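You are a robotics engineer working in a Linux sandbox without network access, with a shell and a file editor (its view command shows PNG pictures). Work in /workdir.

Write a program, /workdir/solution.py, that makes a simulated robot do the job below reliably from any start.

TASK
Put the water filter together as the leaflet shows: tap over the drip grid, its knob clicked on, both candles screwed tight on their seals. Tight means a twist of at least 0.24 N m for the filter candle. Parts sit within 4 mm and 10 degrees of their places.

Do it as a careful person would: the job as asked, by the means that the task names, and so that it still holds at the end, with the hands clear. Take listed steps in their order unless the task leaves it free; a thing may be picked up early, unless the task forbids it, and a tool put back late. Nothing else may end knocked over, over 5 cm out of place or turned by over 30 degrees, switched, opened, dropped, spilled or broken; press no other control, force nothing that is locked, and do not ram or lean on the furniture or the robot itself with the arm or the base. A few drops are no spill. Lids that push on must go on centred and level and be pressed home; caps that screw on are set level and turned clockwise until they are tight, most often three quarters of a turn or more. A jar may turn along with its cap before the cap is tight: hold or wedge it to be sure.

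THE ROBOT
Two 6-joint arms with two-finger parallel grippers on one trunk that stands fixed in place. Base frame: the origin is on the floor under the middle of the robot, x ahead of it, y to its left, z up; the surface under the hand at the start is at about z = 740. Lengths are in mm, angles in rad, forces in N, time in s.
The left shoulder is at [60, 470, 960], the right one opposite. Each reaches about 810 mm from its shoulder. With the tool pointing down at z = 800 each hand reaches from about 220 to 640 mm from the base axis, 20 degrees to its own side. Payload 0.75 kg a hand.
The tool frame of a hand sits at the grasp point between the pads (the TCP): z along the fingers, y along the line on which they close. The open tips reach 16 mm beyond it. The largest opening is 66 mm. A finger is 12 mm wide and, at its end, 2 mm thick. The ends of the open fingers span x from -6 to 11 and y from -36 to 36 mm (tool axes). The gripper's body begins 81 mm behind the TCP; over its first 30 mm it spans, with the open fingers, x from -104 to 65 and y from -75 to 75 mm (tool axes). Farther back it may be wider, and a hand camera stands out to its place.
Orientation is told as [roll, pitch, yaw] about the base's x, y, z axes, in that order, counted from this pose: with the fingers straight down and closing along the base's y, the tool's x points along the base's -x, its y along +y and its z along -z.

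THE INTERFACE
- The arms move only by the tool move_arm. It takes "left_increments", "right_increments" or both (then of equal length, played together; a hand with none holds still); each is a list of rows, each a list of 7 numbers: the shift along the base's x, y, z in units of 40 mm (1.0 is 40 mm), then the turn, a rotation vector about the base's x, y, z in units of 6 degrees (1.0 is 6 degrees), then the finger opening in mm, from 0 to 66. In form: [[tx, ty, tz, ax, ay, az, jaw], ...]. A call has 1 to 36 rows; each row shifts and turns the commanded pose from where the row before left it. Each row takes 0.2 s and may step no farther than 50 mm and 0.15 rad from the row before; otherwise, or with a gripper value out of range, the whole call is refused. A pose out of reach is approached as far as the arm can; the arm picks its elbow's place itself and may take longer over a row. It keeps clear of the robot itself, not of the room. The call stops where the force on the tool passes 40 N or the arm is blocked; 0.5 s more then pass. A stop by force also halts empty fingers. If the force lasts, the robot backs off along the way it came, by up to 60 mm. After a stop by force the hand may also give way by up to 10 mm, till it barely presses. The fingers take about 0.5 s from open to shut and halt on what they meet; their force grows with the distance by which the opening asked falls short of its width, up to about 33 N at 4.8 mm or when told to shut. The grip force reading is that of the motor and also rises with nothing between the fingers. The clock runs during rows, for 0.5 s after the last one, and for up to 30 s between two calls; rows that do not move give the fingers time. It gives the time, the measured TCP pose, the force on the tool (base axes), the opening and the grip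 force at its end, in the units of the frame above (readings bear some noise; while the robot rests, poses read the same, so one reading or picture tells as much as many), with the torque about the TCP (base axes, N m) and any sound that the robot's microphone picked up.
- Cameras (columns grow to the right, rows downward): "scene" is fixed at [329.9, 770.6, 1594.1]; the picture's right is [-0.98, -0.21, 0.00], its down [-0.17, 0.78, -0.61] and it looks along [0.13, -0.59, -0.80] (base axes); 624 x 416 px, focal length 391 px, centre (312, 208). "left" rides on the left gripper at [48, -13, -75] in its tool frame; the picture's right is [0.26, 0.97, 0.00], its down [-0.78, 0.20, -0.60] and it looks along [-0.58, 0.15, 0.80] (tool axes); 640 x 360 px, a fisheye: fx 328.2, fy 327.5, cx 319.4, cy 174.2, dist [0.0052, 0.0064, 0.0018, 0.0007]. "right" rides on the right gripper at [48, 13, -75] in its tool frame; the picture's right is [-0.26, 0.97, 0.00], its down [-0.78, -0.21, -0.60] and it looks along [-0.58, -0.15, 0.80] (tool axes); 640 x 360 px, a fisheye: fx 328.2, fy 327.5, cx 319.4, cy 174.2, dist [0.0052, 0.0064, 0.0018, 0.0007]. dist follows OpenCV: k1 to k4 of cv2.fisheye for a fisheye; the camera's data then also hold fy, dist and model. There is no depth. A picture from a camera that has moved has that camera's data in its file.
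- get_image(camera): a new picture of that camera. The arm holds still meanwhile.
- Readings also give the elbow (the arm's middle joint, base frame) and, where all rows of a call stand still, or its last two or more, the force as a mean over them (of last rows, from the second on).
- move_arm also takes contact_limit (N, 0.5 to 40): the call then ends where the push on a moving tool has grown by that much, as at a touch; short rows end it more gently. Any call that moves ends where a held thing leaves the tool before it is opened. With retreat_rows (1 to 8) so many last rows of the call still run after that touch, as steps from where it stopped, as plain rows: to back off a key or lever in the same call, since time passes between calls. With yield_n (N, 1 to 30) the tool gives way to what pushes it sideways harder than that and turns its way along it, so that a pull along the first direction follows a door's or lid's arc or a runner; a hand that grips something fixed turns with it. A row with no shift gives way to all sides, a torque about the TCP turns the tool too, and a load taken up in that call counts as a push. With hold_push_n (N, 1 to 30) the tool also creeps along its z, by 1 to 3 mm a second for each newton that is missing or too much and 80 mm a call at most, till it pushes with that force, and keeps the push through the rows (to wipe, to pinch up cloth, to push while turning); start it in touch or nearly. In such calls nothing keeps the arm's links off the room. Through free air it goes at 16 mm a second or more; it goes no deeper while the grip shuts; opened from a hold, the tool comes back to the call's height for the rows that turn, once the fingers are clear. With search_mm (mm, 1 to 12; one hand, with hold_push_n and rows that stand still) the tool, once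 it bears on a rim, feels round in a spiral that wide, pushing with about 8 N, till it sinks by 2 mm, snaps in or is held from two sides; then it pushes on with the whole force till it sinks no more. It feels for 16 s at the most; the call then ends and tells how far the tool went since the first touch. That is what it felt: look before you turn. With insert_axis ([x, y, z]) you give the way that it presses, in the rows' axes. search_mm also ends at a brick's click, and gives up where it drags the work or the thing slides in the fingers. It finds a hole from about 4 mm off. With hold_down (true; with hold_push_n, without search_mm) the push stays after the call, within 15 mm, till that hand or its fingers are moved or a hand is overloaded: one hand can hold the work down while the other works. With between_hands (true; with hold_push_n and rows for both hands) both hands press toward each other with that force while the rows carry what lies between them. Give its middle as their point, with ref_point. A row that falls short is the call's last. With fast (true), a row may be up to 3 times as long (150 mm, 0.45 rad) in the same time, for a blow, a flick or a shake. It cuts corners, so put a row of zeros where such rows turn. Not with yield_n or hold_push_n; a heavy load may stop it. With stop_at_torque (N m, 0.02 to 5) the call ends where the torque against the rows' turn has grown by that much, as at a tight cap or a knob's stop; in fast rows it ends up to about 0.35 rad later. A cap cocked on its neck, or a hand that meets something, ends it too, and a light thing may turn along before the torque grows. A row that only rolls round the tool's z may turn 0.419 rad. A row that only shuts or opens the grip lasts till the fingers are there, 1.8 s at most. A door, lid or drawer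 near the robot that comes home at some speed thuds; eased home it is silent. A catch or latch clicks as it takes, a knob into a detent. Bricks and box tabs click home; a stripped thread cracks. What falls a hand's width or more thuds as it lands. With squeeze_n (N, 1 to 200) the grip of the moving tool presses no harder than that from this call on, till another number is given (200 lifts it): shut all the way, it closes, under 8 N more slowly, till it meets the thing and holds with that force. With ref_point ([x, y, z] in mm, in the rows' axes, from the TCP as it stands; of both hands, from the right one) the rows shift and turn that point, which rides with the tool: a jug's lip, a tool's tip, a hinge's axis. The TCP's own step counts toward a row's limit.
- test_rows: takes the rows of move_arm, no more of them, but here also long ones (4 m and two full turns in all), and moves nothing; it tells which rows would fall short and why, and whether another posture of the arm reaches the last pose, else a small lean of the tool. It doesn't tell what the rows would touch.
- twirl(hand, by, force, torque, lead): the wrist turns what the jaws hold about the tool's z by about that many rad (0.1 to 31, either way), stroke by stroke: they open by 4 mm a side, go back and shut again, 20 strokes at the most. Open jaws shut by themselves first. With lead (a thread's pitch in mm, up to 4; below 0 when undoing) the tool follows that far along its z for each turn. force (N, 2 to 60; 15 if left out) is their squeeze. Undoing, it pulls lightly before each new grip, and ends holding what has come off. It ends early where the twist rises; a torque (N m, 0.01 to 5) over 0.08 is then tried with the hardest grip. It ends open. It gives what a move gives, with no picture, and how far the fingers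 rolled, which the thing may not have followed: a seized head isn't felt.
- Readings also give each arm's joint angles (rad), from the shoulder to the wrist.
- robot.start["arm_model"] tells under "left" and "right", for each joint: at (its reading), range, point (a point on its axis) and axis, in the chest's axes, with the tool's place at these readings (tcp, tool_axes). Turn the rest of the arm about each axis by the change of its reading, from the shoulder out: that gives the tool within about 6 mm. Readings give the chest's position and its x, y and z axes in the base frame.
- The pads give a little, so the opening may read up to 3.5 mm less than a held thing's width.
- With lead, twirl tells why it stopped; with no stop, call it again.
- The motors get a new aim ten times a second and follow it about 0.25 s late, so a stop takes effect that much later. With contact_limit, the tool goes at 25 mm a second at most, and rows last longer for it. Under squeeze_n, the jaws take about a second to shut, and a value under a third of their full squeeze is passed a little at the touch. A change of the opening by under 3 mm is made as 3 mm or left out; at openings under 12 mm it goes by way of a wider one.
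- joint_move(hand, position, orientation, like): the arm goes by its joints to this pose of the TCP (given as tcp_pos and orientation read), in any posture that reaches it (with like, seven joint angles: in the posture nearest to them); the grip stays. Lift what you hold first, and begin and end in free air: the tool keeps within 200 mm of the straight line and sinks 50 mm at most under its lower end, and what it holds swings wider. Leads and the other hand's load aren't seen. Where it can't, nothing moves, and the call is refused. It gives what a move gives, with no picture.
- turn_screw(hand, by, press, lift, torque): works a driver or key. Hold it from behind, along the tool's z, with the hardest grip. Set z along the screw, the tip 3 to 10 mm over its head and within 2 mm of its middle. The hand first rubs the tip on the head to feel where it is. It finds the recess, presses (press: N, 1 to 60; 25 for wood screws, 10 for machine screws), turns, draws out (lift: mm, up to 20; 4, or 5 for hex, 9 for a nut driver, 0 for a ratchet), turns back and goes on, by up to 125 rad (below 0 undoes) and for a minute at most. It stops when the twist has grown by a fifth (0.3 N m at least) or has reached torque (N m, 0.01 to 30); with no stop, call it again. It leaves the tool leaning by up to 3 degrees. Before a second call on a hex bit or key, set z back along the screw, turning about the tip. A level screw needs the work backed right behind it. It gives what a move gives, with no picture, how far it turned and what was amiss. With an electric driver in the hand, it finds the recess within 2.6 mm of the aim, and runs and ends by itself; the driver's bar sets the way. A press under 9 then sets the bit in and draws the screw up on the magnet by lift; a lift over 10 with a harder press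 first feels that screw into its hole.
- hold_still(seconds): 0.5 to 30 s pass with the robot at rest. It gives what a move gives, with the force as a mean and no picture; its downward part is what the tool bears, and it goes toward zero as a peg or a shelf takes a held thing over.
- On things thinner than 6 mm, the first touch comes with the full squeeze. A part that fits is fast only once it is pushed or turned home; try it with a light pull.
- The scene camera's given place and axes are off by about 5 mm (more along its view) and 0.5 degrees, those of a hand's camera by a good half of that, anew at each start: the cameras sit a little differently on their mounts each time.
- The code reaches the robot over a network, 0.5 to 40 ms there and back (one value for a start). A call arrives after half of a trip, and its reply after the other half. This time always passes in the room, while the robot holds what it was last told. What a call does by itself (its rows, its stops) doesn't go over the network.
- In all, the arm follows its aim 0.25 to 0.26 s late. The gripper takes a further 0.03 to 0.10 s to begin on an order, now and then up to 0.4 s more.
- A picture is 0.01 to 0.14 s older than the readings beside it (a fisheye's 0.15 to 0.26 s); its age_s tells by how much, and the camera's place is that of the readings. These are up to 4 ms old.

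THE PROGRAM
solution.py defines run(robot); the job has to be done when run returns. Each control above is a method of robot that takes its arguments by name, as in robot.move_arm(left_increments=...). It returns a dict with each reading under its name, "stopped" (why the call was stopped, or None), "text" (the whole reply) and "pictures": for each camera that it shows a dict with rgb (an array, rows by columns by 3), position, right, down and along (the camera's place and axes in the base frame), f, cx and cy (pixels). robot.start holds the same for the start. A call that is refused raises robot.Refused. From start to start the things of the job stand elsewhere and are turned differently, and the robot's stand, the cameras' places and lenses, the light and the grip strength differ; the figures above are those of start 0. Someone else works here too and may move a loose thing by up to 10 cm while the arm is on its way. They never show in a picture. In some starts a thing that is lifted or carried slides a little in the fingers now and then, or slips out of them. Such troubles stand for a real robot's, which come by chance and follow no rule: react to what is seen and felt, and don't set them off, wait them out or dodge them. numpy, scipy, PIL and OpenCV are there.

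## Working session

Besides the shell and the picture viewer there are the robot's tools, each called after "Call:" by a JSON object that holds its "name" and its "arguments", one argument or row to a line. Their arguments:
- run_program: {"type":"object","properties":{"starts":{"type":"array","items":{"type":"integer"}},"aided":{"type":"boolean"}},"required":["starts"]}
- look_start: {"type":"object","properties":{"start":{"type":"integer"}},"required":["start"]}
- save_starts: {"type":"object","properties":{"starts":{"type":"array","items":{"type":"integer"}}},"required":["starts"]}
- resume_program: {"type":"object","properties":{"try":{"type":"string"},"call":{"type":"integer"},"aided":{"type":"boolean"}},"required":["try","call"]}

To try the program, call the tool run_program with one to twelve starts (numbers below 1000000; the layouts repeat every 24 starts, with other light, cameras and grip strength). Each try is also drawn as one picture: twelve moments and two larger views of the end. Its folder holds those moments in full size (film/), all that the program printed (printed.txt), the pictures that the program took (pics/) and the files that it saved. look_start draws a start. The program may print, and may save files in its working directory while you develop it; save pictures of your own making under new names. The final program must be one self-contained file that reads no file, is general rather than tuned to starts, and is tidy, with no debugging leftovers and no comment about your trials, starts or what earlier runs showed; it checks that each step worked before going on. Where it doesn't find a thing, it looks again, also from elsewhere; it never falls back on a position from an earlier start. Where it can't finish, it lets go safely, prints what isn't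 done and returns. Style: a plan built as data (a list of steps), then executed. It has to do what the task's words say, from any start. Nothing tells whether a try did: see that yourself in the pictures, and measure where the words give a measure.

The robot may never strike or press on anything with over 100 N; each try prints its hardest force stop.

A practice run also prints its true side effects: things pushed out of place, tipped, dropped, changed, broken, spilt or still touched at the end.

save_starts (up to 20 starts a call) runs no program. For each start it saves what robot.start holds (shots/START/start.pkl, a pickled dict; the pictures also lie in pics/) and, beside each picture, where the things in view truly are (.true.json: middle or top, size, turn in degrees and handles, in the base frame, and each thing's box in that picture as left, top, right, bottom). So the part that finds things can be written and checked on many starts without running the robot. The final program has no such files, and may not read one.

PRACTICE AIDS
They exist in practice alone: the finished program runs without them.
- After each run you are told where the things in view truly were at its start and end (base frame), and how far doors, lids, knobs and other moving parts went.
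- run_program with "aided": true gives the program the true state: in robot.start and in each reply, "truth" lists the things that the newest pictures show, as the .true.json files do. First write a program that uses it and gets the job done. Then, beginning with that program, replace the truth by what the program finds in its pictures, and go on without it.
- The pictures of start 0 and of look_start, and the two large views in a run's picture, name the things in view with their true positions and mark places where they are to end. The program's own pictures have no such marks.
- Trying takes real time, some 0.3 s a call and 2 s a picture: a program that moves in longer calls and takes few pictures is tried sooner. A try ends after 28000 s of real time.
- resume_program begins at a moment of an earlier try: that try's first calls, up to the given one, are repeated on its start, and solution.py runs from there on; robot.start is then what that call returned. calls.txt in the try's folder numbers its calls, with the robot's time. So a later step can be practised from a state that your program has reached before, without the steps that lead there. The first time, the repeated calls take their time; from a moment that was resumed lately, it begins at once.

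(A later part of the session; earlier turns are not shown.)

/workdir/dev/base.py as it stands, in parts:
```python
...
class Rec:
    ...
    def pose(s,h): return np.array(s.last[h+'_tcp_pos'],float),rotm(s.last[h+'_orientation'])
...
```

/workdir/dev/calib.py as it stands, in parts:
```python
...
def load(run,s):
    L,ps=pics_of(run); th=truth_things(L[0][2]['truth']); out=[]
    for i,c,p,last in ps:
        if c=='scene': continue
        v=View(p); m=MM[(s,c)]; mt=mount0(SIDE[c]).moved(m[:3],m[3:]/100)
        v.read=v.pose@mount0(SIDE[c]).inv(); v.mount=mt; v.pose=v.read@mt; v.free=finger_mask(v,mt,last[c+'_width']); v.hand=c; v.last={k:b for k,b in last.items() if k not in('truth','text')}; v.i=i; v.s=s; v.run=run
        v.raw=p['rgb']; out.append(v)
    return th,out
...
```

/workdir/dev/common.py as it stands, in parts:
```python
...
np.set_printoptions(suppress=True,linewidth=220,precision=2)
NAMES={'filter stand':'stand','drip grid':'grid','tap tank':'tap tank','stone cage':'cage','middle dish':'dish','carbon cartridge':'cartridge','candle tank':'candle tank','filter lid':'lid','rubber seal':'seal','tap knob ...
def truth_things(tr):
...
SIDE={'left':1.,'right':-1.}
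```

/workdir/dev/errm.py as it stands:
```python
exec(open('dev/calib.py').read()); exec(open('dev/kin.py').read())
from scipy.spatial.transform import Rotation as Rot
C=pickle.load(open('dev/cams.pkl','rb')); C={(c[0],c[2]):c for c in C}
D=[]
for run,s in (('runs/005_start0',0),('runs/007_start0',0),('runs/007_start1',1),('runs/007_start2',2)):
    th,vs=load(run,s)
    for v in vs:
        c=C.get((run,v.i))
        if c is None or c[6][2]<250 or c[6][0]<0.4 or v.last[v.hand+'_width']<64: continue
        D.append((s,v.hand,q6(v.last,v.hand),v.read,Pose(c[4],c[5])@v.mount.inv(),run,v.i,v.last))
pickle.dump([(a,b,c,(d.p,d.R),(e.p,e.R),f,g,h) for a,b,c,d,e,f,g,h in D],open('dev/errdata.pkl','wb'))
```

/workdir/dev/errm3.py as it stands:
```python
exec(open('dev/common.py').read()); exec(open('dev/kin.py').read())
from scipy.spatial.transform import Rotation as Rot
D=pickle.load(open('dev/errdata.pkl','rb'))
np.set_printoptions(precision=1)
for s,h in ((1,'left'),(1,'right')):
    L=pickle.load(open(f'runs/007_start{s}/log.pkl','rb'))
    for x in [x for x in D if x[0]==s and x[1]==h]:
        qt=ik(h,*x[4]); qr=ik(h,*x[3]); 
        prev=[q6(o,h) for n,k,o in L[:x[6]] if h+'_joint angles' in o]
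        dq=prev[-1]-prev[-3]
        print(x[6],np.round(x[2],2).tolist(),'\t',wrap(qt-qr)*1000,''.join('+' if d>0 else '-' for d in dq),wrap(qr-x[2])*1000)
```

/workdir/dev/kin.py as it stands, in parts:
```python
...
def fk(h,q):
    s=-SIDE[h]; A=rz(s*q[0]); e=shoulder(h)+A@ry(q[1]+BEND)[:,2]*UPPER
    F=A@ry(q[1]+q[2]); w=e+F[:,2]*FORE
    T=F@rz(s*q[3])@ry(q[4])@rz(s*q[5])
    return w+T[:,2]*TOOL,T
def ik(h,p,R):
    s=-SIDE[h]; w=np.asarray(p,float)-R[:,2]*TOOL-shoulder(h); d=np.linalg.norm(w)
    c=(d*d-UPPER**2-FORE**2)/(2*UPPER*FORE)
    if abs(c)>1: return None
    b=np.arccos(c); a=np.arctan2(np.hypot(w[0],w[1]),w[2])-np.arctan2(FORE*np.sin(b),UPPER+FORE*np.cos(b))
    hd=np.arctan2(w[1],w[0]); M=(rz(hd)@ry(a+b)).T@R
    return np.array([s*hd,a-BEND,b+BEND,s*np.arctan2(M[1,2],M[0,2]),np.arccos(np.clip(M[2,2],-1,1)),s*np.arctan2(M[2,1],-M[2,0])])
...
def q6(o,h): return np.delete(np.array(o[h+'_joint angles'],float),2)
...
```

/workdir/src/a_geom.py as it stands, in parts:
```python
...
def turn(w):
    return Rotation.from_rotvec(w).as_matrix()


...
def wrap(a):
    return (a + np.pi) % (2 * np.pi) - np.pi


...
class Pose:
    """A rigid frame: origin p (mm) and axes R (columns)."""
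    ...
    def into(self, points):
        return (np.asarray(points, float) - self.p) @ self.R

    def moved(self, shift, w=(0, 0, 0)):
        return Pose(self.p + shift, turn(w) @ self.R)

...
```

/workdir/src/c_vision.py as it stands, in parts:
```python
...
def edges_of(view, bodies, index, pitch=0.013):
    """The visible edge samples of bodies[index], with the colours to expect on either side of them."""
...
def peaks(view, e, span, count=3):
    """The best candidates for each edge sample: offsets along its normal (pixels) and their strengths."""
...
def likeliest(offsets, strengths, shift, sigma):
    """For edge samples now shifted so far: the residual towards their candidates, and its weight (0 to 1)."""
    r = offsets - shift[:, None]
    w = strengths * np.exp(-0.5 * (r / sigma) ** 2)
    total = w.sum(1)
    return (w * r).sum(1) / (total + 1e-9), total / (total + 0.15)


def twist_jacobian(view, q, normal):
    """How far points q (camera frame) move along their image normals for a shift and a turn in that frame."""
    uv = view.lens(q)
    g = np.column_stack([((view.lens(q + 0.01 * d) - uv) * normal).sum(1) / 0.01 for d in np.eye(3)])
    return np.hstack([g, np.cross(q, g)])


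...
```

```bash
cd /workdir; sed -i 's/for x in \[x for x in D if x\[0\]==s and x\[1\]==h\]:/for x in [x for x in D if x[0]==s and x[1]==h and x[6]>0]:/' dev/errm3.py; python3 dev/errm3.py
```

```text
5 [0.38, -0.03, 1.94, 0.02, 1.2, -0.09] 	 [ -1.  -19.3  10.3  11.7 -18.3 -32.4] --++-- [-1.8  0.2  0.3 -0.4 -3.5 -2.3]
8 [0.79, 0.2, 1.48, -0.04, 1.24, 0.59] 	 [  7.8 -26.9  33.5   1.2 -40.3 -24.5] ++--++ [-1.6 -1.8  3.2 -0.5 -2.7 -1.3]
11 [0.27, 0.76, 0.93, 0.01, 1.55, 0.7] 	 [  0.6 -24.   41.6   4.7 -45.  -28. ] -+-+++ [ 0.4  0.1  0.5  0.2 -1.6 -1.2]
14 [0.73, 0.14, 1.62, 0.01, 1.39, 0.06] 	 [  7.  -17.6  19.9   5.8 -30.  -23.3] +-+--- [-2.3 -0.3  1.7  0.3 -3.1 -2.5]
17 [0.96, 0.59, 1.18, -0.04, 1.23, 1.59] 	 [  7.7 -19.2  33.6   0.8 -40.3 -19.2] ++---+ [-0.4 -1.9  3.3 -1.6 -1.9 -1.2]
20 [0.8, 0.6, 1.21, 0.0, 1.1, 0.03] 	 [  5.6 -20.4  33.    2.9 -43.2 -20.8] -+++-- [-1.3 -0.5  1.   1.1 -1.9 -2.4]
23 [0.8, 0.6, 1.21, 0.0, 1.09, 0.04] 	 [  7.7 -19.3  33.3   1.1 -42.3 -17.1] +++--+ [-2.3 -0.4 -0.  -0.5 -1.2 -2. ]
26 [0.8, 0.59, 1.22, -0.0, 1.09, 0.03] 	 [  6.9 -20.   29.5   2.9 -38.  -21.8] --+--- [-1.1 -0.2 -0.8  1.  -1.8 -2.9]
29 [0.44, 0.67, 1.11, 0.01, 1.48, 0.02] 	 [  1.6 -28.1  45.9   7.4 -51.  -28.3] -+-++- [-2.1 -0.7 -0.8  0.1 -2.1 -2.1]
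32 [0.66, 0.15, 1.79, -0.01, 1.0, 0.13] 	 [  2.6 -20.7  21.8   7.4 -29.6 -28.7] +-+--+ [-1.4  0.1  1.8  0.1 -2.1 -3.1]
35 [0.2, 0.35, 1.37, 0.0, 1.39, 0.05] 	 [ -3.8 -16.4  26.7  11.7 -31.9 -35.9] -+-++- [-0.8  0.2 -0.5  0.1 -1.  -0.8]
38 [0.9, 0.49, 0.98, 0.0, 1.58, 0.07] 	 [  8.2 -17.2  29.    6.2 -41.2 -20.8] ++--++ [-1.7 -0.4  1.  -0.2 -2.1 -2.5]
41 [0.92, 0.55, 0.87, 0.0, 1.7, 0.07] 	 [  5.8 -19.6  31.1   7.7 -41.4 -22.5] ++-++- [-1.1  0.8  0.1 -1.  -2.1 -2. ]
44 [0.32, 0.25, 1.71, 0.01, 1.21, 0.03] 	 [ -0.2 -14.6  20.3  10.2 -25.5 -27.7] --++-- [-1.1  0.7 -0.5 -0.3 -3.4 -2.3]
47 [0.33, 0.25, 1.71, 0.01, 1.21, 0.04] 	 [ -1.5 -11.2   9.4  10.3 -22.5 -26.8] +-+--+ [-2.   0.3  0.2  1.2 -1.4 -1.8]
50 [0.32, 0.25, 1.71, 0.01, 1.21, 0.04] 	 [  1.4 -13.9  12.6   9.4 -20.8 -28.4] -+---- [-0.8 -1.   1.4  0.2 -1.1 -3.1]
53 [0.43, 0.65, 0.92, 0.1, 1.26, -1.71] 	 [  3.2 -36.8  46.8   2.  -38.2 -23.8] ++-++- [-0.4  1.8 -5.3  0.8  1.1 -1.8]
56 [0.66, 0.2, 1.52, 0.02, 1.54, 0.71] 	 [ -1.  -13.1  12.   14.8 -25.2 -31.2] +-+-++ [-1.2  0.6  0.3  0.1 -0.7 -2.9]
59 [0.58, -0.03, 2.04, -0.0, 0.88, 0.07] 	 [  4.4 -25.   20.    6.6 -26.1 -25.3] --+--- [-3.2  0.8  1.   0.  -2.3 -4.8]
62 [0.78, -0.19, 1.76, -0.04, 1.27, 0.16] 	 [ 12.9 -16.7   7.5   1.8 -21.7 -17.8] +---++ [-2.3 -0.8  2.4  0.2 -3.2 -3.7]
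65 [0.49, -0.24, 2.07, 0.06, 1.03, -0.62] 	 [  2.4 -20.8  15.3  12.9 -24.2 -28.6] --++-- [-1.8  0.1 -0.1  0.9 -2.6 -4.7]
68 [0.99, -0.23, 1.88, -0.04, 1.2, 0.16] 	 [  8.4 -11.6   8.5   7.1 -21.6 -24. ] ++--++ [-2.6 -0.2  2.   0.6 -3.6 -3.8]
71 [0.99, -0.22, 1.87, -0.04, 1.2, 0.16] 	 [  6.2 -14.4   9.    9.  -23.7 -25.7] -+--++ [-2.7 -2.5  2.6 -0.3 -3.  -3. ]
74 [0.99, -0.22, 1.87, -0.04, 1.2, 0.15] 	 [  8.2 -13.6   5.9   8.9 -20.2 -26.4] ---++- [-2.3 -1.2  2.4 -0.6 -3.3 -4. ]
77 [0.62, 0.45, 1.37, 0.01, 1.37, 0.04] 	 [ -2.2 -19.8  29.7  13.7 -38.2 -35.5] -+-++- [-1.7 -0.5 -2.  -0.4 -1.5 -2.1]
80 [0.06, 0.08, 1.57, 0.06, 1.37, -1.36] 	 [ -5.4 -21.6  21.5  18.4 -28.6 -34.9] --++-- [-0.5  1.3 -0.8 -0.9 -1.  -1.5]
83 [0.81, 0.5, 1.4, 0.02, 1.31, 0.02] 	 [  7.3 -18.8  26.1   6.7 -35.8 -22.8] ++---+ [-1.6 -0.1 -0.1 -1.2 -0.8 -1.7]
86 [0.76, 0.23, 1.43, 0.01, 1.38, -0.18] 	 [  4.3 -18.2  19.9  10.5 -31.7 -25.2] --+-+- [-1.4  0.7 -0.1  0.1 -2.7 -2.4]
89 [0.25, -0.23, 2.47, 0.22, 0.04, -0.23] 	 [ -21.9  -22.9   13.   658.1   -5.1 -693.9] --++-- [  -3.3    0.9    3.8  136.3   -5.2 -139.9]
101 [0.25, -0.23, 2.47, 0.27, 0.04, -0.27] 	 [ -21.1  -23.6   12.   558.3   -4.3 -593.5] --++-- [  -2.2    0.1    2.3  109.3   -4.6 -112. ]
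106 [0.46, 0.39, 1.48, 0.02, 1.44, 0.04] 	 [ 42.5  -4.2   1.7 -73.  -30.8  89. ] ++-+-- [-0.2 -8.5  9.5 -0.4 -2.9  1.1]
109 [0.57, 0.7, 0.57, 0.01, 1.91, -1.66] 	 [ 32.6 -24.7  40.2 -65.8 -51.5  81.9] ++--+- [  1.3 -12.2  17.7  -1.   -8.1   1.7]
112 [0.72, 0.19, 1.65, 0.01, 1.31, 0.05] 	 [ 36.8 -12.   13.5 -68.5 -47.3  80.2] +-+--+ [ 0.6 -8.2 10.2 -1.1 -4.1  1.7]
115 [0.61, -0.04, 2.05, -0.05, 0.86, 0.4] 	 [ 49.7  -7.1  -7.2 -84.1 -20.1 103.5] --+--+ [ 0.7 -7.4  8.7 -2.6 -1.4  5.1]
118 [0.84, 0.01, 1.83, -0.02, 1.06, 0.09] 	 [ 47.5  -4.6   2.  -78.7 -37.4  98. ] ++-++- [ 1.  -6.6  8.3 -0.8 -2.5  3.4]
121 [0.73, -0.03, 1.64, -0.02, 1.32, 0.12] 	 [ 37.   -6.6   1.3 -70.2 -36.7  85.7] ----++ [ 1.1 -8.5  8.9 -2.2 -2.   3. ]
124 [0.73, -0.02, 1.64, -0.02, 1.32, 0.12] 	 [ 41.   -4.8   0.3 -69.6 -36.8  88.5] -+-++- [ 0.9 -7.5  8.4 -1.9 -1.2  2.1]
127 [0.73, -0.02, 1.64, -0.01, 1.32, 0.11] 	 [ 42.3  -9.3   3.7 -74.  -36.1  90.9] -+++-- [ 0.4 -8.6  8.9 -1.1 -2.7  2.7]
130 [0.82, -0.46, 2.09, -0.06, 1.21, 0.22] 	 [ 47.1 -22.1   7.7 -74.5 -41.7  94.7] +-+--+ [ 1.8 -8.2  6.7 -1.7  0.7  4.1]
133 [0.26, -0.43, 2.16, 0.07, 1.14, -0.68] 	 [ 39.6  -7.7   4.9 -72.  -25.1  86.8] -+++-- [-1.9 -8.1  6.1 -0.6  0.6 -0.3]
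136 [0.8, -0.41, 2.11, -0.06, 1.1, 0.2] 	 [ 46.9 -11.1  12.4 -76.6 -44.2  95.1] ++---+ [ 2.2 -8.8  6.3 -2.4  0.3  3.8]
139 [0.5, 0.04, 1.6, 0.0, 1.44, 0.09] 	 [ 42.7   8.9 -13.8 -72.8 -20.   90. ] -+-++- [-0.5 -8.   7.9 -2.2 -2.9  2.4]
142 [0.45, -0.04, 2.0, -0.01, 0.96, 0.08] 	 [ 49.   -5.7  -4.2 -85.7 -21.5 103.1] --+--- [-0.4 -8.8  8.2 -1.1 -1.1  1.7]
145 [0.59, 0.5, 1.23, 0.06, 1.22, -1.64] 	 [ 33.2 -10.7  14.7 -62.5 -40.   72.1] ++-++- [ 2.5 -6.9  8.1 -2.1 -2.5  4.2]
148 [0.59, 0.5, 1.23, 0.06, 1.22, -1.65] 	 [ 34.   -7.6   8.5 -66.3 -38.1  77.3] +++--- [ 1.5 -7.1  9.  -0.7 -4.4  2.4]
151 [0.59, 0.5, 1.24, 0.06, 1.22, -1.65] 	 [ 34.1 -14.9  20.4 -66.6 -40.3  78.4] --+--- [ 1.2 -5.4  8.5 -1.6 -3.1  1.6]
154 [0.78, 0.49, 1.39, 0.0, 1.24, 0.03] 	 [ 43.7 -17.7  30.3 -77.4 -62.6  93.6] +-+-++ [-0.7 -8.  10.7 -0.9 -5.9  2.6]
157 [0.51, 0.43, 1.03, 0.02, 1.82, 0.08] 	 [ 37.4   8.5 -17.8 -71.6 -19.8  87.2] ---+++ [ 0.3 -9.8 12.4 -1.7 -5.1  1.4]
160 [0.53, 0.05, 1.58, 0.02, 1.29, -0.37] 	 [ 40.3  -9.1   7.7 -70.1 -37.5  84.9] +-++-- [ 0.4 -7.4  8.7 -0.7 -1.9  2.8]
163 [0.86, 0.54, 1.29, 0.01, 1.31, 0.03] 	 [ 45.4  -5.9   8.5 -76.7 -47.3  96.3] ++--++ [-0.  -7.7 11.  -1.9 -4.1  3. ]
166 [0.5, 0.69, 1.01, 0.01, 1.52, 0.03] 	 [ 38.8   2.2  -6.7 -78.  -24.6  86. ] -+--+- [ -0.  -12.6  19.   -0.2  -7.8   1.5]
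169 [0.64, 0.47, 1.39, 0.03, 1.08, -0.54] 	 [ 36.7  -6.3   6.7 -68.1 -39.3  79.6] +-++-- [ 0.1 -7.  10.8 -1.8 -5.3  3.4]
172 [0.64, 0.47, 1.39, 0.03, 1.08, -0.55] 	 [ 36.7  -5.3   5.1 -69.5 -39.5  76.9] -+---- [ 0.  -7.1  9.7 -1.1 -4.7  2.5]
175 [0.64, 0.47, 1.38, 0.03, 1.07, -0.55] 	 [ 36.9  -8.3   9.5 -70.7 -40.1  79.7] ------ [-0.4 -7.8 12.8 -1.9 -4.8  0.9]
178 [0.79, 0.42, 1.24, -0.02, 1.22, 0.08] 	 [ 37.2  -4.3   0.6 -72.9 -38.1  84. ] +---++ [ 1.3 -8.8 12.1 -0.6 -6.   1.9]
181 [0.61, 0.04, 1.6, -0.02, 1.27, 0.11] 	 [ 38.8   1.8 -11.7 -72.3 -23.3  86.2] --+-++ [ 0.1 -6.8  9.  -2.9 -3.2  2.1]
184 [0.41, 0.32, 1.28, 0.12, 1.28, -1.8] 	 [ 31.2 -10.8  13.3 -66.  -36.2  76.8] -+-++- [ 1.9 -6.4  8.3 -1.8 -3.4  2. ]
187 [0.67, 0.16, 1.76, -0.0, 1.04, 0.06] 	 [ 40.4  -6.5   3.7 -72.4 -37.6  86.8] +-+--+ [ 0.3 -7.7 10.5 -1.4 -3.7  2.8]
190 [0.25, -0.23, 2.47, 0.1, 0.03, -0.1] 	 [  23.8  -14.3    2.6  854.9  -15.  -852.6] --++-- [ -0.3  -7.9   9.  -22.3  -2.7  21.4]
202 [0.25, -0.23, 2.47, 0.14, 0.04, -0.14] 	 [  26.3  -15.3    4.1  683.9  -17.8 -680.2] -----+ [-1.7 -8.5  8.7  1.5 -2.  -1.9]
```

```bash
cd /workdir; cat > dev/ba.py <<'E'
exec(open('dev/calib.py').read())
import scipy.sparse as sp, scipy.sparse.linalg as spl
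C={(c[0],c[2]):c for c in pickle.load(open('dev/cams.pkl','rb'))}
VS=[];TH={}
for run,s in (('runs/005_start0',0),('runs/007_start0',0),('runs/007_start1',1),('runs/007_start2',2)):
    th,vs=load(run,s); TH[s]=th
    for n,v in enumerate(vs):
        c=C.get((run,v.i))
        if c is None or v.i==0 or c[6][2]<150 or c[6][0]<0.35 or v.last[v.hand+'_width']<64: continue
        v.pose=Pose(c[4],c[5]); v.rgb=v.rgb.astype(np.float16); v.raw=None; v.f0=v.f.copy(); v.c0=v.centre.copy(); VS.append(v)
print(len(VS))
S0={k:list(v) for k,v in SHAPES.items()}
idx={};sig=[]
def var(key,s):
    if key not in idx: idx[key]=len(sig); sig.append(s)
    return idx[key]
def gk(kind,k,ax,val): return ('g',kind,min(k,1) if kind=='candle tank' else k,ax,val)
for kind,sh in S0.items():
    for k,so in enumerate(sh):
        for r,z,_ in so.profile:
            var(gk(kind,k,'r',r),1e-4 if r==0 else 1.5); var(gk(kind,k,'z',z),1e-4 if z==0 else 1.5)
        var(gk(kind,k,'a',0),1.5 if so.at[0] else 1e-4)
for s in TH:
    for j in range(len(TH[s])):
        for a,sg in zip('xyw',(0.3,0.3,0.005)): var(('p',s,j,a),sg)
    for h in SIDE:
        for a,sg in zip(('f','cx','cy'),(0.01,2,2)): var(('i',s,h,a),sg)
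NG=len(sig); x=np.zeros(NG); sig=np.array(sig)
def shapes():
    return {kind:[so._replace(profile=[(r+x[idx[gk(kind,k,'r',r)]]*(r>0),z+x[idx[gk(kind,k,'z',z)]]*(z>0),c) for r,z,c in so.profile],at=(so.at[0]+np.sign(so.at[0])*x[idx[gk(kind,k,'a',0)]],0)) for k,so in enumerate(sh)] for kind,sh in S0.items()}
for it,(span,sg) in enumerate(((7,2.0),(5,1.3),(4,0.9),(3,0.7),(3,0.6))):
    SH=shapes(); H=np.diag(1/sig**2); b=-x/sig**2; back=[]; tot=[]
    for v in VS:
        ii=[idx[('i',v.s,v.hand,a)] for a in ('f','cx','cy')]; v.f=v.f0*(1+x[ii[0]]); v.centre=v.c0+x[ii[1:]]
        bodies=[(SH[k],p.moved([x[idx[('p',v.s,j,'x')]],x[idx[('p',v.s,j,'y')]],0],[0,0,x[idx[('p',v.s,j,'w')]]])) for j,(k,p) in enumerate(TH[v.s])]
        keep=v.rgb; v.rgb=keep.astype(np.float32); Js=[];Jc=[];rs=[];ws=[]
        for j,(kind,_) in enumerate(TH[v.s]):
            e=edges_of(v,bodies,j)
            if not len(e.uv): continue
            r,w=likeliest(*peaks(v,e,span),0*e.uv[:,0],sg); P=bodies[j][1]; W=P.out(e.points)
            T=twist_jacobian(v,v.pose.into(W),e.normal); gw=T[:,:3]@v.pose.R.T; gl=gw@P.R
            J=np.zeros((len(r),NG))
            J[:,idx[('p',v.s,j,'x')]]=gw[:,0]; J[:,idx[('p',v.s,j,'y')]]=gw[:,1]; J[:,idx[('p',v.s,j,'w')]]=np.cross(W-P.p,gw)[:,2]
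            J[:,ii[0]]=((e.uv-v.centre)*e.normal).sum(1); J[:,ii[1:]]=e.normal
            for m,(k,c) in enumerate(e.source):
                k=int(k); i=int(c); t=c-i; so=S0[kind][k]; rad=e.points[m,:2]-SH[kind][k].at; rad/=np.hypot(*rad)
                for q,u in ((i,1-t),(i+1,t)):
                    if u>0: J[m,idx[gk(kind,k,'r',so.profile[q][0])]]+=u*gl[m,:2]@rad; J[m,idx[gk(kind,k,'z',so.profile[q][1])]]+=u*gl[m,2]
                J[m,idx[gk(kind,k,'a',0)]]=gl[m,0]*np.sign(so.at[0])
            Js.append(J);Jc.append(T);rs.append(r);ws.append(w)
        v.rgb=keep; J=np.vstack(Js);T=np.vstack(Jc);r=np.concatenate(rs);w=np.concatenate(ws); tot.append((w.mean(),np.sqrt((w*r*r).sum()/w.sum()))); w=w/sg**2/4
        A=np.linalg.inv(T.T@(T*w[:,None])+np.diag([.01]*3+[100]*3)); B=T.T@(J*w[:,None]); c=T.T@(w*r)
        H+=J.T@(J*w[:,None])-B.T@A@B; b+=J.T@(w*r)-B.T@A@c; back.append((A,B,c)); v.cov=A
    d=np.linalg.solve(H,b)*1.3; x+=d
    for v,(A,B,c) in zip(VS,back):
        e=A@(c-B@d); v.pose=v.pose@Pose(e[:3],turn(e[3:])).inv()
    print(it,np.mean(tot,0),flush=True)
sd=np.sqrt(np.diag(np.linalg.inv(H)))
for kind in S0:
    print(kind,' '.join(f"{k[2]}{k[3]}{k[4]:g}:{k[4]+x[i]:.1f}" for k,i in idx.items() if k[0]=='g' and k[1]==kind and 1e-3<sd[i]<0.8))
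print([(k[1:],round(x[i],4)) for k,i in idx.items() if k[0]=='i'])
pickle.dump(([(v.run,v.s,v.i,v.hand,v.pose.p,v.pose.R,(0.5,0.5,999),v.cov) for v in VS]),open('dev/cams2.pkl','wb'))
pickle.dump({k:x[i] for k,i in idx.items()},open('dev/ba.pkl','wb'))
E
time python3 dev/ba.py
```

```text
206
0 [0.71 1.09]
1 [0.69 0.68]
2 [0.65 0.58]
3 [0.61 0.51]
4 [0.59 0.46]
stand 0z66:57.9 0r90.5:91.0 0z72:68.7 0r95:93.8 1z4:3.2 1r31.5:31.2 1z14:13.2 1r35:34.5 1a0:0.5
grid 0z18:16.0 0r30:29.7
tap tank 0r85:84.9 0z114:111.9 0z118:115.8 0r88:88.5 1z58:56.5 1r3:3.6 1r4.5:5.0 1z55:53.9 1z46:46.2 1r12:12.1 1z20:22.5 1r6:6.0 1z4:5.0 1a0:0.4 2z36:32.2 2r5:4.4 2z32:29.6 2z20:16.9
knob 0z17.5:14.9 0r13:12.6
cage 0z68:65.8 0r7:6.9 0z36:31.6 0r29:29.1 0z33:31.5 0r28:28.9
dish 0r23.5:24.3 0z8:-1.8 0z18:14.8 0r27.5:28.0 0z12:11.3 0r85:82.6 0z32:30.2 0r90:89.6 0z10:6.6 0r83:82.2 0r80:78.9
cartridge 0z51:47.6 0r27:26.8 0z43:42.8 0r22:22.7
candle tank 0r85:85.0 0z92:90.3 0z96:94.0 0r88:88.7 1z50:40.4 1r4.5:4.6 1r7:7.4 1z46:34.9 1z22:10.0 1a0:0.1
seal 0r9:8.7 0z9:8.1 0r17:16.9
candle 0z72:70.1 0r20:18.0 0z70.5:67.9 0r23.5:21.2 0z67:64.4 0r25:24.6 0z62:59.2 0z10:8.7 1r25:24.6 1z10:8.7 1r26.5:27.2
lid 0z45:43.8 0r14:14.0 0z20:18.3 0z14:12.2 0r90:89.9 0z12:10.6 0z8:8.8 0r83:83.9
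[((0, 'left', 'f'), np.float64(-0.0014)), ((0, 'left', 'cx'), np.float64(-1.2052)), ((0, 'left', 'cy'), np.float64(-0.1164)), ((0, 'right', 'f'), np.float64(-0.002)), ((0, 'right', 'cx'), np.float64(-1.3863)), ((0, 'right', 'cy'), np.float64(-0.8019)), ((1, 'left', 'f'), np.float64(-0.0005)), ((1, 'left', 'cx'), np.float64(-0.3288)), ((1, 'left', 'cy'), np.float64(-1.0588)), ((1, 'right', 'f'), np.float64(-0.0031)), ((1, 'right', 'cx'), np.float64(-0.2967)), ((1, 'right', 'cy'), np.float64(-0.762)), ((2, 'left', 'f'), np.float64(-0.001)), ((2, 'left', 'cx'), np.float64(-1.0636)), ((2, 'left', 'cy'), np.float64(-0.5415)), ((2, 'right', 'f'), np.float64(-0.0017)), ((2, 'right', 'cx'), np.float64(-0.1778)), ((2, 'right', 'cy'), np.float64(-1.0939))]
real	3m22.171s
user	5m23.630s
sys	0m1.746s
```

```bash
cd /workdir; sed -i "s#dev/cams.pkl#dev/cams2.pkl#" dev/errm.py; python3 dev/errm.py; cat > dev/errm4.py <<'E'
exec(open('dev/common.py').read()); exec(open('dev/kin.py').read())
from scipy.spatial.transform import Rotation as Rot
R0=np.diag([-1.,1.,-1.])
def rotm(o): return Rot.from_euler('xyz',o).as_matrix()@R0
D=pickle.load(open('dev/errdata.pkl','rb'))
np.set_printoptions(precision=0)
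def cmds(L,h):
    c=Pose(L[0][2][h+'_tcp_pos'],R0); out=[]
    for n,k,o in L:
        for r in k.get(h+'_increments',[]): c=c.moved(np.array(r[:3])*40,np.radians(r[3:6])*6)
        out.append(c)
    return out
for s,h in ((0,'left'),(1,'right'),):
    L=pickle.load(open(f'runs/007_start{s}/log.pkl','rb')); cm=cmds(L,h)
    for x in [x for x in D if x[0]==s and x[1]==h and '007' in x[5]]:
        qt=ik(h,*x[4]); qr=ik(h,*x[3]); c=cm[x[6]]; qc=ik(h,c.p,c.R)
        prev=[q6(o,h) for n,k,o in L[:x[6]] if h+'_joint angles' in o]
        dq=prev[-1]-prev[-3]
        print(x[6],np.round(x[2],2).tolist(),'\ttrue-read',wrap(qt-qr)*1000,''.join('+' if d>0 else '-' for d in dq),'cmd-read',wrap(qc-qr)*1000-np.sign(dq)*[3.5,19,9,6,4,4])
E
python3 dev/errm4.py
```

```text
5 [0.52, 0.36, 1.44, 0.04, 1.14, -0.79] 	true-read [ -8.  13. -19.  10.  28.   1.] -+++-- cmd-read [ 11. -56.  14. -16. -26.  14.]
8 [0.67, 0.28, 1.33, 0.01, 1.5, 0.07] 	true-read [-11.  15. -24.  10.  28.   0.] +---++ cmd-read [  2. -12.  26.   0. -27.   5.]
11 [0.16, -0.14, 2.05, 0.12, 0.94, -1.08] 	true-read [ -3.  15. -17.   4.  29.   7.] --++-- cmd-read [ 11.  -1.  10. -19. -29.  12.]
14 [0.3, -0.01, 1.72, 0.01, 1.43, 0.08] 	true-read [ -7.  23. -21.   3.  32.   4.] ++--++ cmd-read [  3. -44.  29.  -3. -25.   6.]
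17 [0.81, 0.59, 1.06, 0.01, 1.56, 0.14] 	true-read [ -9.  15. -24.   4.  30.   2.] ++--++ cmd-read [  1. -53.   7.   2. -24.   4.]
20 [0.7, 0.21, 1.88, -0.1, 0.75, 1.54] 	true-read [ -7.   7. -10.  -3.  16.   3.] --+--+ cmd-read [ -2.  37. -23.  20. -12. -16.]
23 [0.71, 0.21, 1.88, -0.1, 0.75, 1.54] 	true-read [-9.  7. -9. -1. 18.  5.] +--+-- cmd-read [ -6.   1.  -2.   7. -10. -13.]
26 [0.7, 0.21, 1.87, -0.1, 0.75, 1.54] 	true-read [ -6.   7. -10.  -0.  22.   2.] -+---+ cmd-read [ -5.  -1.  14.  14. -18. -11.]
29 [0.4, 0.41, 1.09, 0.01, 1.86, -0.21] 	true-read [ -5.  21. -34.   2.  34.   9.] -+-++- cmd-read [ 11. -58.  31. -12. -27.  10.]
32 [0.38, 0.06, 1.69, 0.02, 1.46, 0.07] 	true-read [ -8.  17. -21.   2.  26.   4.] --++-+ cmd-read [  9.  13.   3. -12. -14.   3.]
35 [0.43, 0.65, 0.86, -0.02, 1.81, -1.88] 	true-read [ -5.  25. -48.   1.  53.   7.] ++--+- cmd-read [ -5. -76.  53.   4. -43.   5.]
38 [0.87, -0.28, 2.0, -0.22, 1.11, 1.43] 	true-read [-23.   2. -13.   5.  19. -16.] +-+--+ cmd-read [-11.  33.  -3.  10. -17.  -4.]
41 [0.62, 0.36, 1.54, 0.16, 0.83, -1.88] 	true-read [ -9.  14. -24.  10.  45.  -1.] -+-+-- cmd-read [  8. -54.  29.  -7. -32.   5.]
44 [0.94, 0.13, 1.62, -0.01, 1.3, 0.34] 	true-read [-16.   8.  -9.  10.  22.  -7.] +-+-++ cmd-read [ -0.  14.  -9.   4. -24.   0.]
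47 [0.94, 0.14, 1.62, -0.0, 1.3, 0.34] 	true-read [-15.   8. -11.   6.  20.  -4.] -++++- cmd-read [ 11. -25. -12. -10. -20.   8.]
50 [0.94, 0.13, 1.63, -0.01, 1.29, 0.34] 	true-read [-13.  11. -15.   7.  24.  -5.] +-+--- cmd-read [ -6.  -3.  -0.   4. -10.   7.]
53 [0.94, -0.23, 1.79, -0.08, 1.2, 0.24] 	true-read [-21.   7.  -8.  18.  15. -18.] --+--- cmd-read [  1.  13.   9.   3. -15.  10.]
56 [0.58, -0.06, 1.97, -0.02, 0.95, 0.1] 	true-read [-14.  13. -10.  17.  23. -11.] -+++-- cmd-read [  8. -23. -12. -11. -16.  10.]
59 [0.83, -0.24, 2.0, -0.06, 0.99, 0.18] 	true-read [-20.   5. -14.  20.  18. -16.] +-+-++ cmd-read [  4.  35.   5.  -1. -30.   6.]
62 [0.65, 0.17, 1.57, 0.09, 1.11, -1.07] 	true-read [ -9.  11. -13.  14.  27.  -2.] -+-++- cmd-read [ 13. -55.  31. -14. -34.  13.]
65 [0.76, 0.15, 1.46, -0.01, 1.35, 0.09] 	true-read [-12.  11. -15.   8.  23.  -3.] +---++ cmd-read [  1.  -9.  29.   2. -24.   4.]
68 [0.4, 0.18, 1.81, 0.0, 1.03, 0.04] 	true-read [ -5.  14. -20.   4.  33.   5.] -+++-- cmd-read [ 11. -23. -18. -11. -13.  20.]
71 [0.4, 0.17, 1.8, 0.0, 1.03, 0.05] 	true-read [ -5.  14. -19.   3.  23.   8.] +---++ cmd-read [  4.  -3.  15.   3. -20.  -2.]
74 [0.4, 0.18, 1.81, 0.0, 1.03, 0.04] 	true-read [ -5.  12. -19.   4.  28.   3.] -+++-- cmd-read [  4.  -6. -17. -10. -18.  12.]
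77 [0.3, 0.26, 1.43, 0.04, 1.34, -0.85] 	true-read [ -5.  20. -27.   7.  35.   6.] -+-++- cmd-read [ 12. -55.  31. -17. -32.  16.]
80 [1.09, 0.61, 0.84, -0.02, 1.6, 1.01] 	true-read [ -9.  10. -12.  -1.  22.   0.] ++--++ cmd-read [ -9. -34.  22.  12. -29.  -3.]
83 [0.32, 0.08, 1.75, 0.03, 1.28, -1.43] 	true-read [ -7.  15. -18.   8.  30.   3.] --++-- cmd-read [  9.  -6.  12. -14. -28.  10.]
86 [0.43, 0.24, 1.38, 0.01, 1.65, -0.43] 	true-read [ -5.  17. -22.   4.  27.   8.] ++--++ cmd-read [  1. -56.  36.  -4. -33.   2.]
89 [0.23, -0.23, 2.47, 0.47, 0.06, -0.48] 	true-read [  -8.   12.   -8.  167.   20. -163.] --++-- cmd-read [   -2.    52.    16.  2028.   -21. -2022.]
101 [0.22, -0.23, 2.47, 0.63, 0.05, -0.65] 	true-read [ -11.   12.   -8.  208.   25. -206.] ------ cmd-read [   -2.    32.    18.  1860.   -15. -1851.]
106 [0.46, 0.39, 1.48, 0.02, 1.44, 0.04] 	true-read [ 39.   3.   2. -70. -36.  86.] ++-+-- cmd-read [  1. -47.  19. -15. -17.  11.]
109 [0.57, 0.7, 0.57, 0.01, 1.91, -1.66] 	true-read [ 35. -19.  42. -68. -56.  85.] ++--+- cmd-read [ -2. -89.  84.   1. -63.   6.]
112 [0.72, 0.19, 1.65, 0.01, 1.31, 0.05] 	true-read [ 40.   8.  -9. -71. -31.  88.] +-+--+ cmd-read [  2.  -5.  -7.  -1. -14.   6.]
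115 [0.61, -0.04, 2.05, -0.05, 0.86, 0.4] 	true-read [ 43.   1.  -5. -77. -30.  94.] --+--+ cmd-read [  7.  36.  -8.  -2. -17.   6.]
118 [0.84, 0.01, 1.83, -0.02, 1.06, 0.09] 	true-read [ 40.   9.  -9. -70. -34.  87.] ++-++- cmd-read [  1. -43.  23. -15. -27.  15.]
121 [0.73, -0.03, 1.64, -0.02, 1.32, 0.12] 	true-read [ 36.   5.  -5. -70. -36.  86.] ----++ cmd-read [  9.  20.  24.   1. -20.   5.]
124 [0.73, -0.02, 1.64, -0.02, 1.32, 0.12] 	true-read [ 40.   7.  -5. -69. -38.  89.] -+-++- cmd-read [  5. -45.  31. -13. -22.  10.]
127 [0.73, -0.02, 1.64, -0.01, 1.32, 0.11] 	true-read [ 40.   3.  -3. -73. -36.  90.] -+++-- cmd-read [  9. -11. -10. -12. -15.  14.]
130 [0.82, -0.46, 2.09, -0.06, 1.21, 0.22] 	true-read [ 46.   1.  -9. -73. -37.  96.] +-+--+ cmd-read [  2.  37.   5.  -2. -20.   6.]
133 [0.26, -0.43, 2.16, 0.07, 1.14, -0.68] 	true-read [ 56.   6.   3. -84. -32. 108.] -+++-- cmd-read [ 17. -33.  13. -22. -29.  19.]
136 [0.8, -0.41, 2.11, -0.06, 1.1, 0.2] 	true-read [ 47.  11.  -5. -76. -37.  97.] ++---+ cmd-read [  4. -31.  25.  -2. -17.  12.]
139 [0.5, 0.04, 1.6, 0.0, 1.44, 0.09] 	true-read [ 39.  10.  -2. -70. -34.  88.] -+-++- cmd-read [  8. -50.  29. -12. -25.  17.]
142 [0.45, -0.04, 2.0, -0.01, 0.96, 0.08] 	true-read [ 43.   4.  -2. -79. -32.  95.] --+--- cmd-read [  9.  24.  -0.  -1. -19.  14.]
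145 [0.59, 0.5, 1.23, 0.06, 1.22, -1.64] 	true-read [ 35.  -1.   8. -64. -40.  75.] ++-++- cmd-read [  1. -63.  42. -12. -44.  10.]
148 [0.59, 0.5, 1.23, 0.06, 1.22, -1.65] 	true-read [ 36.   2.   3. -68. -38.  80.] +++--- cmd-read [ -2. -65.  21.   3. -34.  14.]
151 [0.59, 0.5, 1.24, 0.06, 1.22, -1.65] 	true-read [ 36.  -6.  16. -68. -41.  82.] --+--- cmd-read [  9.  13.   1.  -3. -29.   2.]
154 [0.78, 0.49, 1.39, 0.0, 1.24, 0.03] 	true-read [ 39.   8.  -9. -69. -30.  86.] +-+-++ cmd-read [  0. -12. -19.   2. -20.   4.]
157 [0.51, 0.43, 1.03, 0.02, 1.82, 0.08] 	true-read [ 35.   1.   8. -70. -40.  87.] ---+++ cmd-read [  7. -18.  27. -11. -25.  -2.]
160 [0.53, 0.05, 1.58, 0.02, 1.29, -0.37] 	true-read [ 42.   1.   5. -72. -40.  90.] +-++-- cmd-read [  1. -10.  14. -13. -24.   9.]
163 [0.86, 0.54, 1.29, 0.01, 1.31, 0.03] 	true-read [ 36.  10. -15. -63. -29.  82.] ++--++ cmd-read [  1. -51.  21.   1. -26.   2.]
166 [0.5, 0.69, 1.01, 0.01, 1.52, 0.03] 	true-read [ 36.   1.   7. -74. -39.  86.] -+--+- cmd-read [  6. -52.  16.  -4. -21.   5.]
169 [0.64, 0.47, 1.39, 0.03, 1.08, -0.54] 	true-read [ 39.   2.   2. -71. -38.  87.] +-++-- cmd-read [  1. -15.   4. -18. -19.  16.]
172 [0.64, 0.47, 1.39, 0.03, 1.08, -0.55] 	true-read [ 39.   3.   1. -73. -38.  85.] -+---- cmd-read [  5. -55.  14.  -3. -18.  19.]
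175 [0.64, 0.47, 1.38, 0.03, 1.07, -0.55] 	true-read [ 39.  -1.   5. -74. -39.  88.] ------ cmd-read [  5.  24.   6.  -9. -16.  13.]
178 [0.79, 0.42, 1.24, -0.02, 1.22, 0.08] 	true-read [ 37.   5.  -6. -72. -36.  87.] +---++ cmd-read [  1. -15.  28.   2. -28.   2.]
181 [0.61, 0.04, 1.6, -0.02, 1.27, 0.11] 	true-read [ 40.   2.   1. -75. -38.  91.] --+-++ cmd-read [ 12.  -8.  10.  -1. -29.   6.]
184 [0.41, 0.32, 1.28, 0.12, 1.28, -1.8] 	true-read [ 35.  -6.  16. -70. -43.  83.] -+-++- cmd-read [  7. -63.  40.  -7. -41.  11.]
187 [0.67, 0.16, 1.76, -0.0, 1.04, 0.06] 	true-read [ 42.   6.  -6. -74. -33.  91.] +-+--+ cmd-read [  3.  -2.   1.  -2. -20.   7.]
190 [0.25, -0.23, 2.47, 0.1, 0.03, -0.1] 	true-read [   44.    -7.    10. -2205.   -14.  2216.] --++-- cmd-read [  -18.    19.    12.  2722.    11. -2724.]
202 [0.25, -0.23, 2.47, 0.14, 0.04, -0.14] 	true-read [   44.    -5.    10. -2312.   -18.  2323.] -----+ cmd-read [  -20.     4.    19.  2671.     4. -2678.]
```

```bash
cd /workdir; cat > dev/ctl.py <<'E'
exec(open('dev/common.py').read()); exec(open('dev/kin.py').read())
from scipy.spatial.transform import Rotation as Rot
R0=np.diag([-1.,1.,-1.])
def rotm(o): return Rot.from_euler('xyz',o).as_matrix()@R0
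np.set_printoptions(precision=1)
band=np.array([3.5,19,9,6,4,4])*1e-3
for s in range(3):
  for h in SIDE:
    L=pickle.load(open(f'runs/007_start{s}/log.pkl','rb'))
    c=Pose(L[0][2][h+'_tcp_pos'],R0); qc=ik(h,c.p,c.R); z=np.zeros(6); X=[];Y=[];Z=[];Q=[];E=[]
    for n,k,o in L:
        if h+'_increments' not in k: continue
        bad=False
        for r in k[h+'_increments']:
            c=c.moved(np.array(r[:3])*40,np.radians(r[3:6])*6); q=ik(h,c.p,c.R)
            if q is None: bad=True; continue
            z=np.clip(z+wrap(q-qc),-band,band); qc=q
        if o['stopped'] or bad or any('reach' in a for a in o): print('odd',o['stopped'],bad,[a for a in o if 'reach' in a]); break
        rd=Pose(o[h+'_tcp_pos'],rotm(o[h+'_orientation'])); q=q6(o,h)
        if q[4]<0.5: continue
        Y.append(wrap(qc-q)*1000); Z.append(z/band); Q.append(q); E.append(Pose(*fk(h,q)).to(rd))
    Y=np.array(Y);Z=np.array(Z);Q=np.array(Q);E=np.array(E)
    print(s,h,len(Y),'read-fk',E.mean(0)*[1,1,1,1e3,1e3,1e3],E.std(0)*[1,1,1,1e3,1e3,1e3])
    for j in range(6):
        A=np.c_[Z[:,j],np.ones(len(Z)),Q[:,1]-0.2,Q[:,2]-1.5,Q[:,4]-1.3,Q[:,0]-0.6,np.sin(Q[:,5])]; w=np.linalg.lstsq(A,Y[:,j],rcond=None)[0]
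        print('   ',j,w,round((Y[:,j]-A@w).std(),1))
E
python3 dev/ctl.py
```

```text
odd None False ['left hand out of reach, approached as far as the arm can']
0 left 56 read-fk [-0.4  0.2  0.  -0.5 -0.3  0.7] [0.2 0.2 0.4 1.  1.1 1. ]
    0 [ 3.1  2.3 -1.6  2.2  1.7 -1.2 -2.4] 1.8
    1 [ 18.  -11.7  13.5  32.6   6.8   3.3   3.7] 2.8
    2 [  8.4  11.9 -52.6 -57.2 -17.3 -10.8  -2.1] 3.6
    3 [ 2.1 -3.3  7.8 -1.6 -5.6  0.8  4.3] 2.9
    4 [  2.3 -23.5  30.3  37.5  23.   10.2   4.4] 3.4
    5 [ 3.7  4.8 -4.1  4.5  5.3 -0.1 -3. ] 3.7
odd None False ['right hand out of reach, approached as far as the arm can']
0 right 57 read-fk [-0.3 -0.2  0.1  0.3 -0.4 -0.6] [0.3 0.3 0.4 1.  1.  1. ]
    0 [ 2.6  4.4  0.4  6.1  7.2  4.8 -4.7] 2.2
    1 [ 18.1 -16.5   7.6  29.1   6.   -0.1   7. ] 3.9
    2 [  7.5  16.3 -25.2 -31.9  -5.7  -8.5  -9.5] 4.8
    3 [  3.1  -7.5 -11.  -21.9 -16.  -17.6  10.8] 5.6
    4 [  3.1 -21.6  17.6  22.9  15.7   9.3  12.7] 4.9
    5 [ 3.5  8.   6.6 13.9  8.2 12.5 -6.9] 7.1
odd None False ['left hand out of reach, approached as far as the arm can']
1 left 56 read-fk [-0.3  0.1  0.1 -0.6 -0.7  0.8] [0.3 0.3 0.3 1.  1.1 0.9]
    0 [ 2.5  3.4  2.4  6.2  3.1  2.7 -2.6] 1.9
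    1 [ 18.8 -13.9  11.9  23.9  -0.2  -2.9   7.3] 3.2
    2 [  8.8  10.3 -41.3 -31.2   1.6  -2.5  -9.7] 4.6
    3 [ 2.7 -4.8 -2.7 -5.2  3.2 -2.8  3.1] 3.0
    4 [  3.9 -18.8  24.5  17.3   3.5   5.3   9.3] 3.8
    5 [ 3.7  6.2  5.9 11.4 -0.3  5.2 -2.4] 3.0
odd None False ['right hand out of reach, approached as far as the arm can']
1 right 57 read-fk [-0.3 -0.2  0.1  0.7 -0.5 -0.7] [0.3 0.2 0.4 0.9 1.  1. ]
    0 [ 1.8  3.5 -2.3  2.  -0.3  3.1 -1.4] 1.4
    1 [ 17.4 -19.1   9.9  29.3  -3.4  -4.9  10. ] 4.2
    2 [  9.1  19.1 -42.8 -49.    6.    3.1 -14.4] 7.1
    3 [ 1.8 -6.5  0.5 -2.4  3.7  0.6 -0.1] 2.5
    4 [  3.8 -23.5  14.8  18.   -1.8   0.7  14.8] 5.1
    5 [  3.3   9.   -5.8  -2.4 -10.9   1.3   0.7] 3.0
odd None False ['left hand out of reach, approached as far as the arm can']
2 left 56 read-fk [-0.3  0.2  0.1 -0.5 -0.4  0.7] [0.3 0.2 0.4 1.  1.1 0.9]
    0 [  2.2   5.3 -12.9   0.4   5.8   0.4  -3.4] 2.6
    1 [ 17.8 -15.8  28.1  50.3  18.3  -0.8   5.1] 4.3
    2 [ 10.4  19.8 -73.9 -85.6 -29.8   0.1  -5.8] 6.4
    3 [ 3.2 -6.7  5.2 -2.  -4.5 -6.4  6.6] 3.1
    4 [  3.4 -25.7  34.4  42.3  22.6   1.6   9.2] 4.5
    5 [  3.2   9.6 -13.1  -0.8  -2.5   0.9  -5.3] 3.6
odd None False ['right hand out of reach, approached as far as the arm can']
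2 right 57 read-fk [-0.2 -0.2  0.1  0.5 -0.4 -0.9] [0.2 0.3 0.3 1.  1.1 0.9]
    0 [  2.9   1.8   0.2  -2.8  -6.9 -10.7  -0.9] 2.8
    1 [ 17.6 -13.3  40.8  55.9  20.   -5.    8.8] 6.0
    2 [   8.7   10.9 -114.6 -117.5  -45.5   -9.3  -12.3] 8.8
    3 [ 3.1 -1.1 -0.8 -5.  -3.4  1.9  3.5] 2.7
    4 [  2.2 -19.7  64.6  68.   37.8   9.8   8.5] 6.1
    5 [ 4.7  3.8  0.3  0.3 -4.3 -6.  -2.4] 4.0
```

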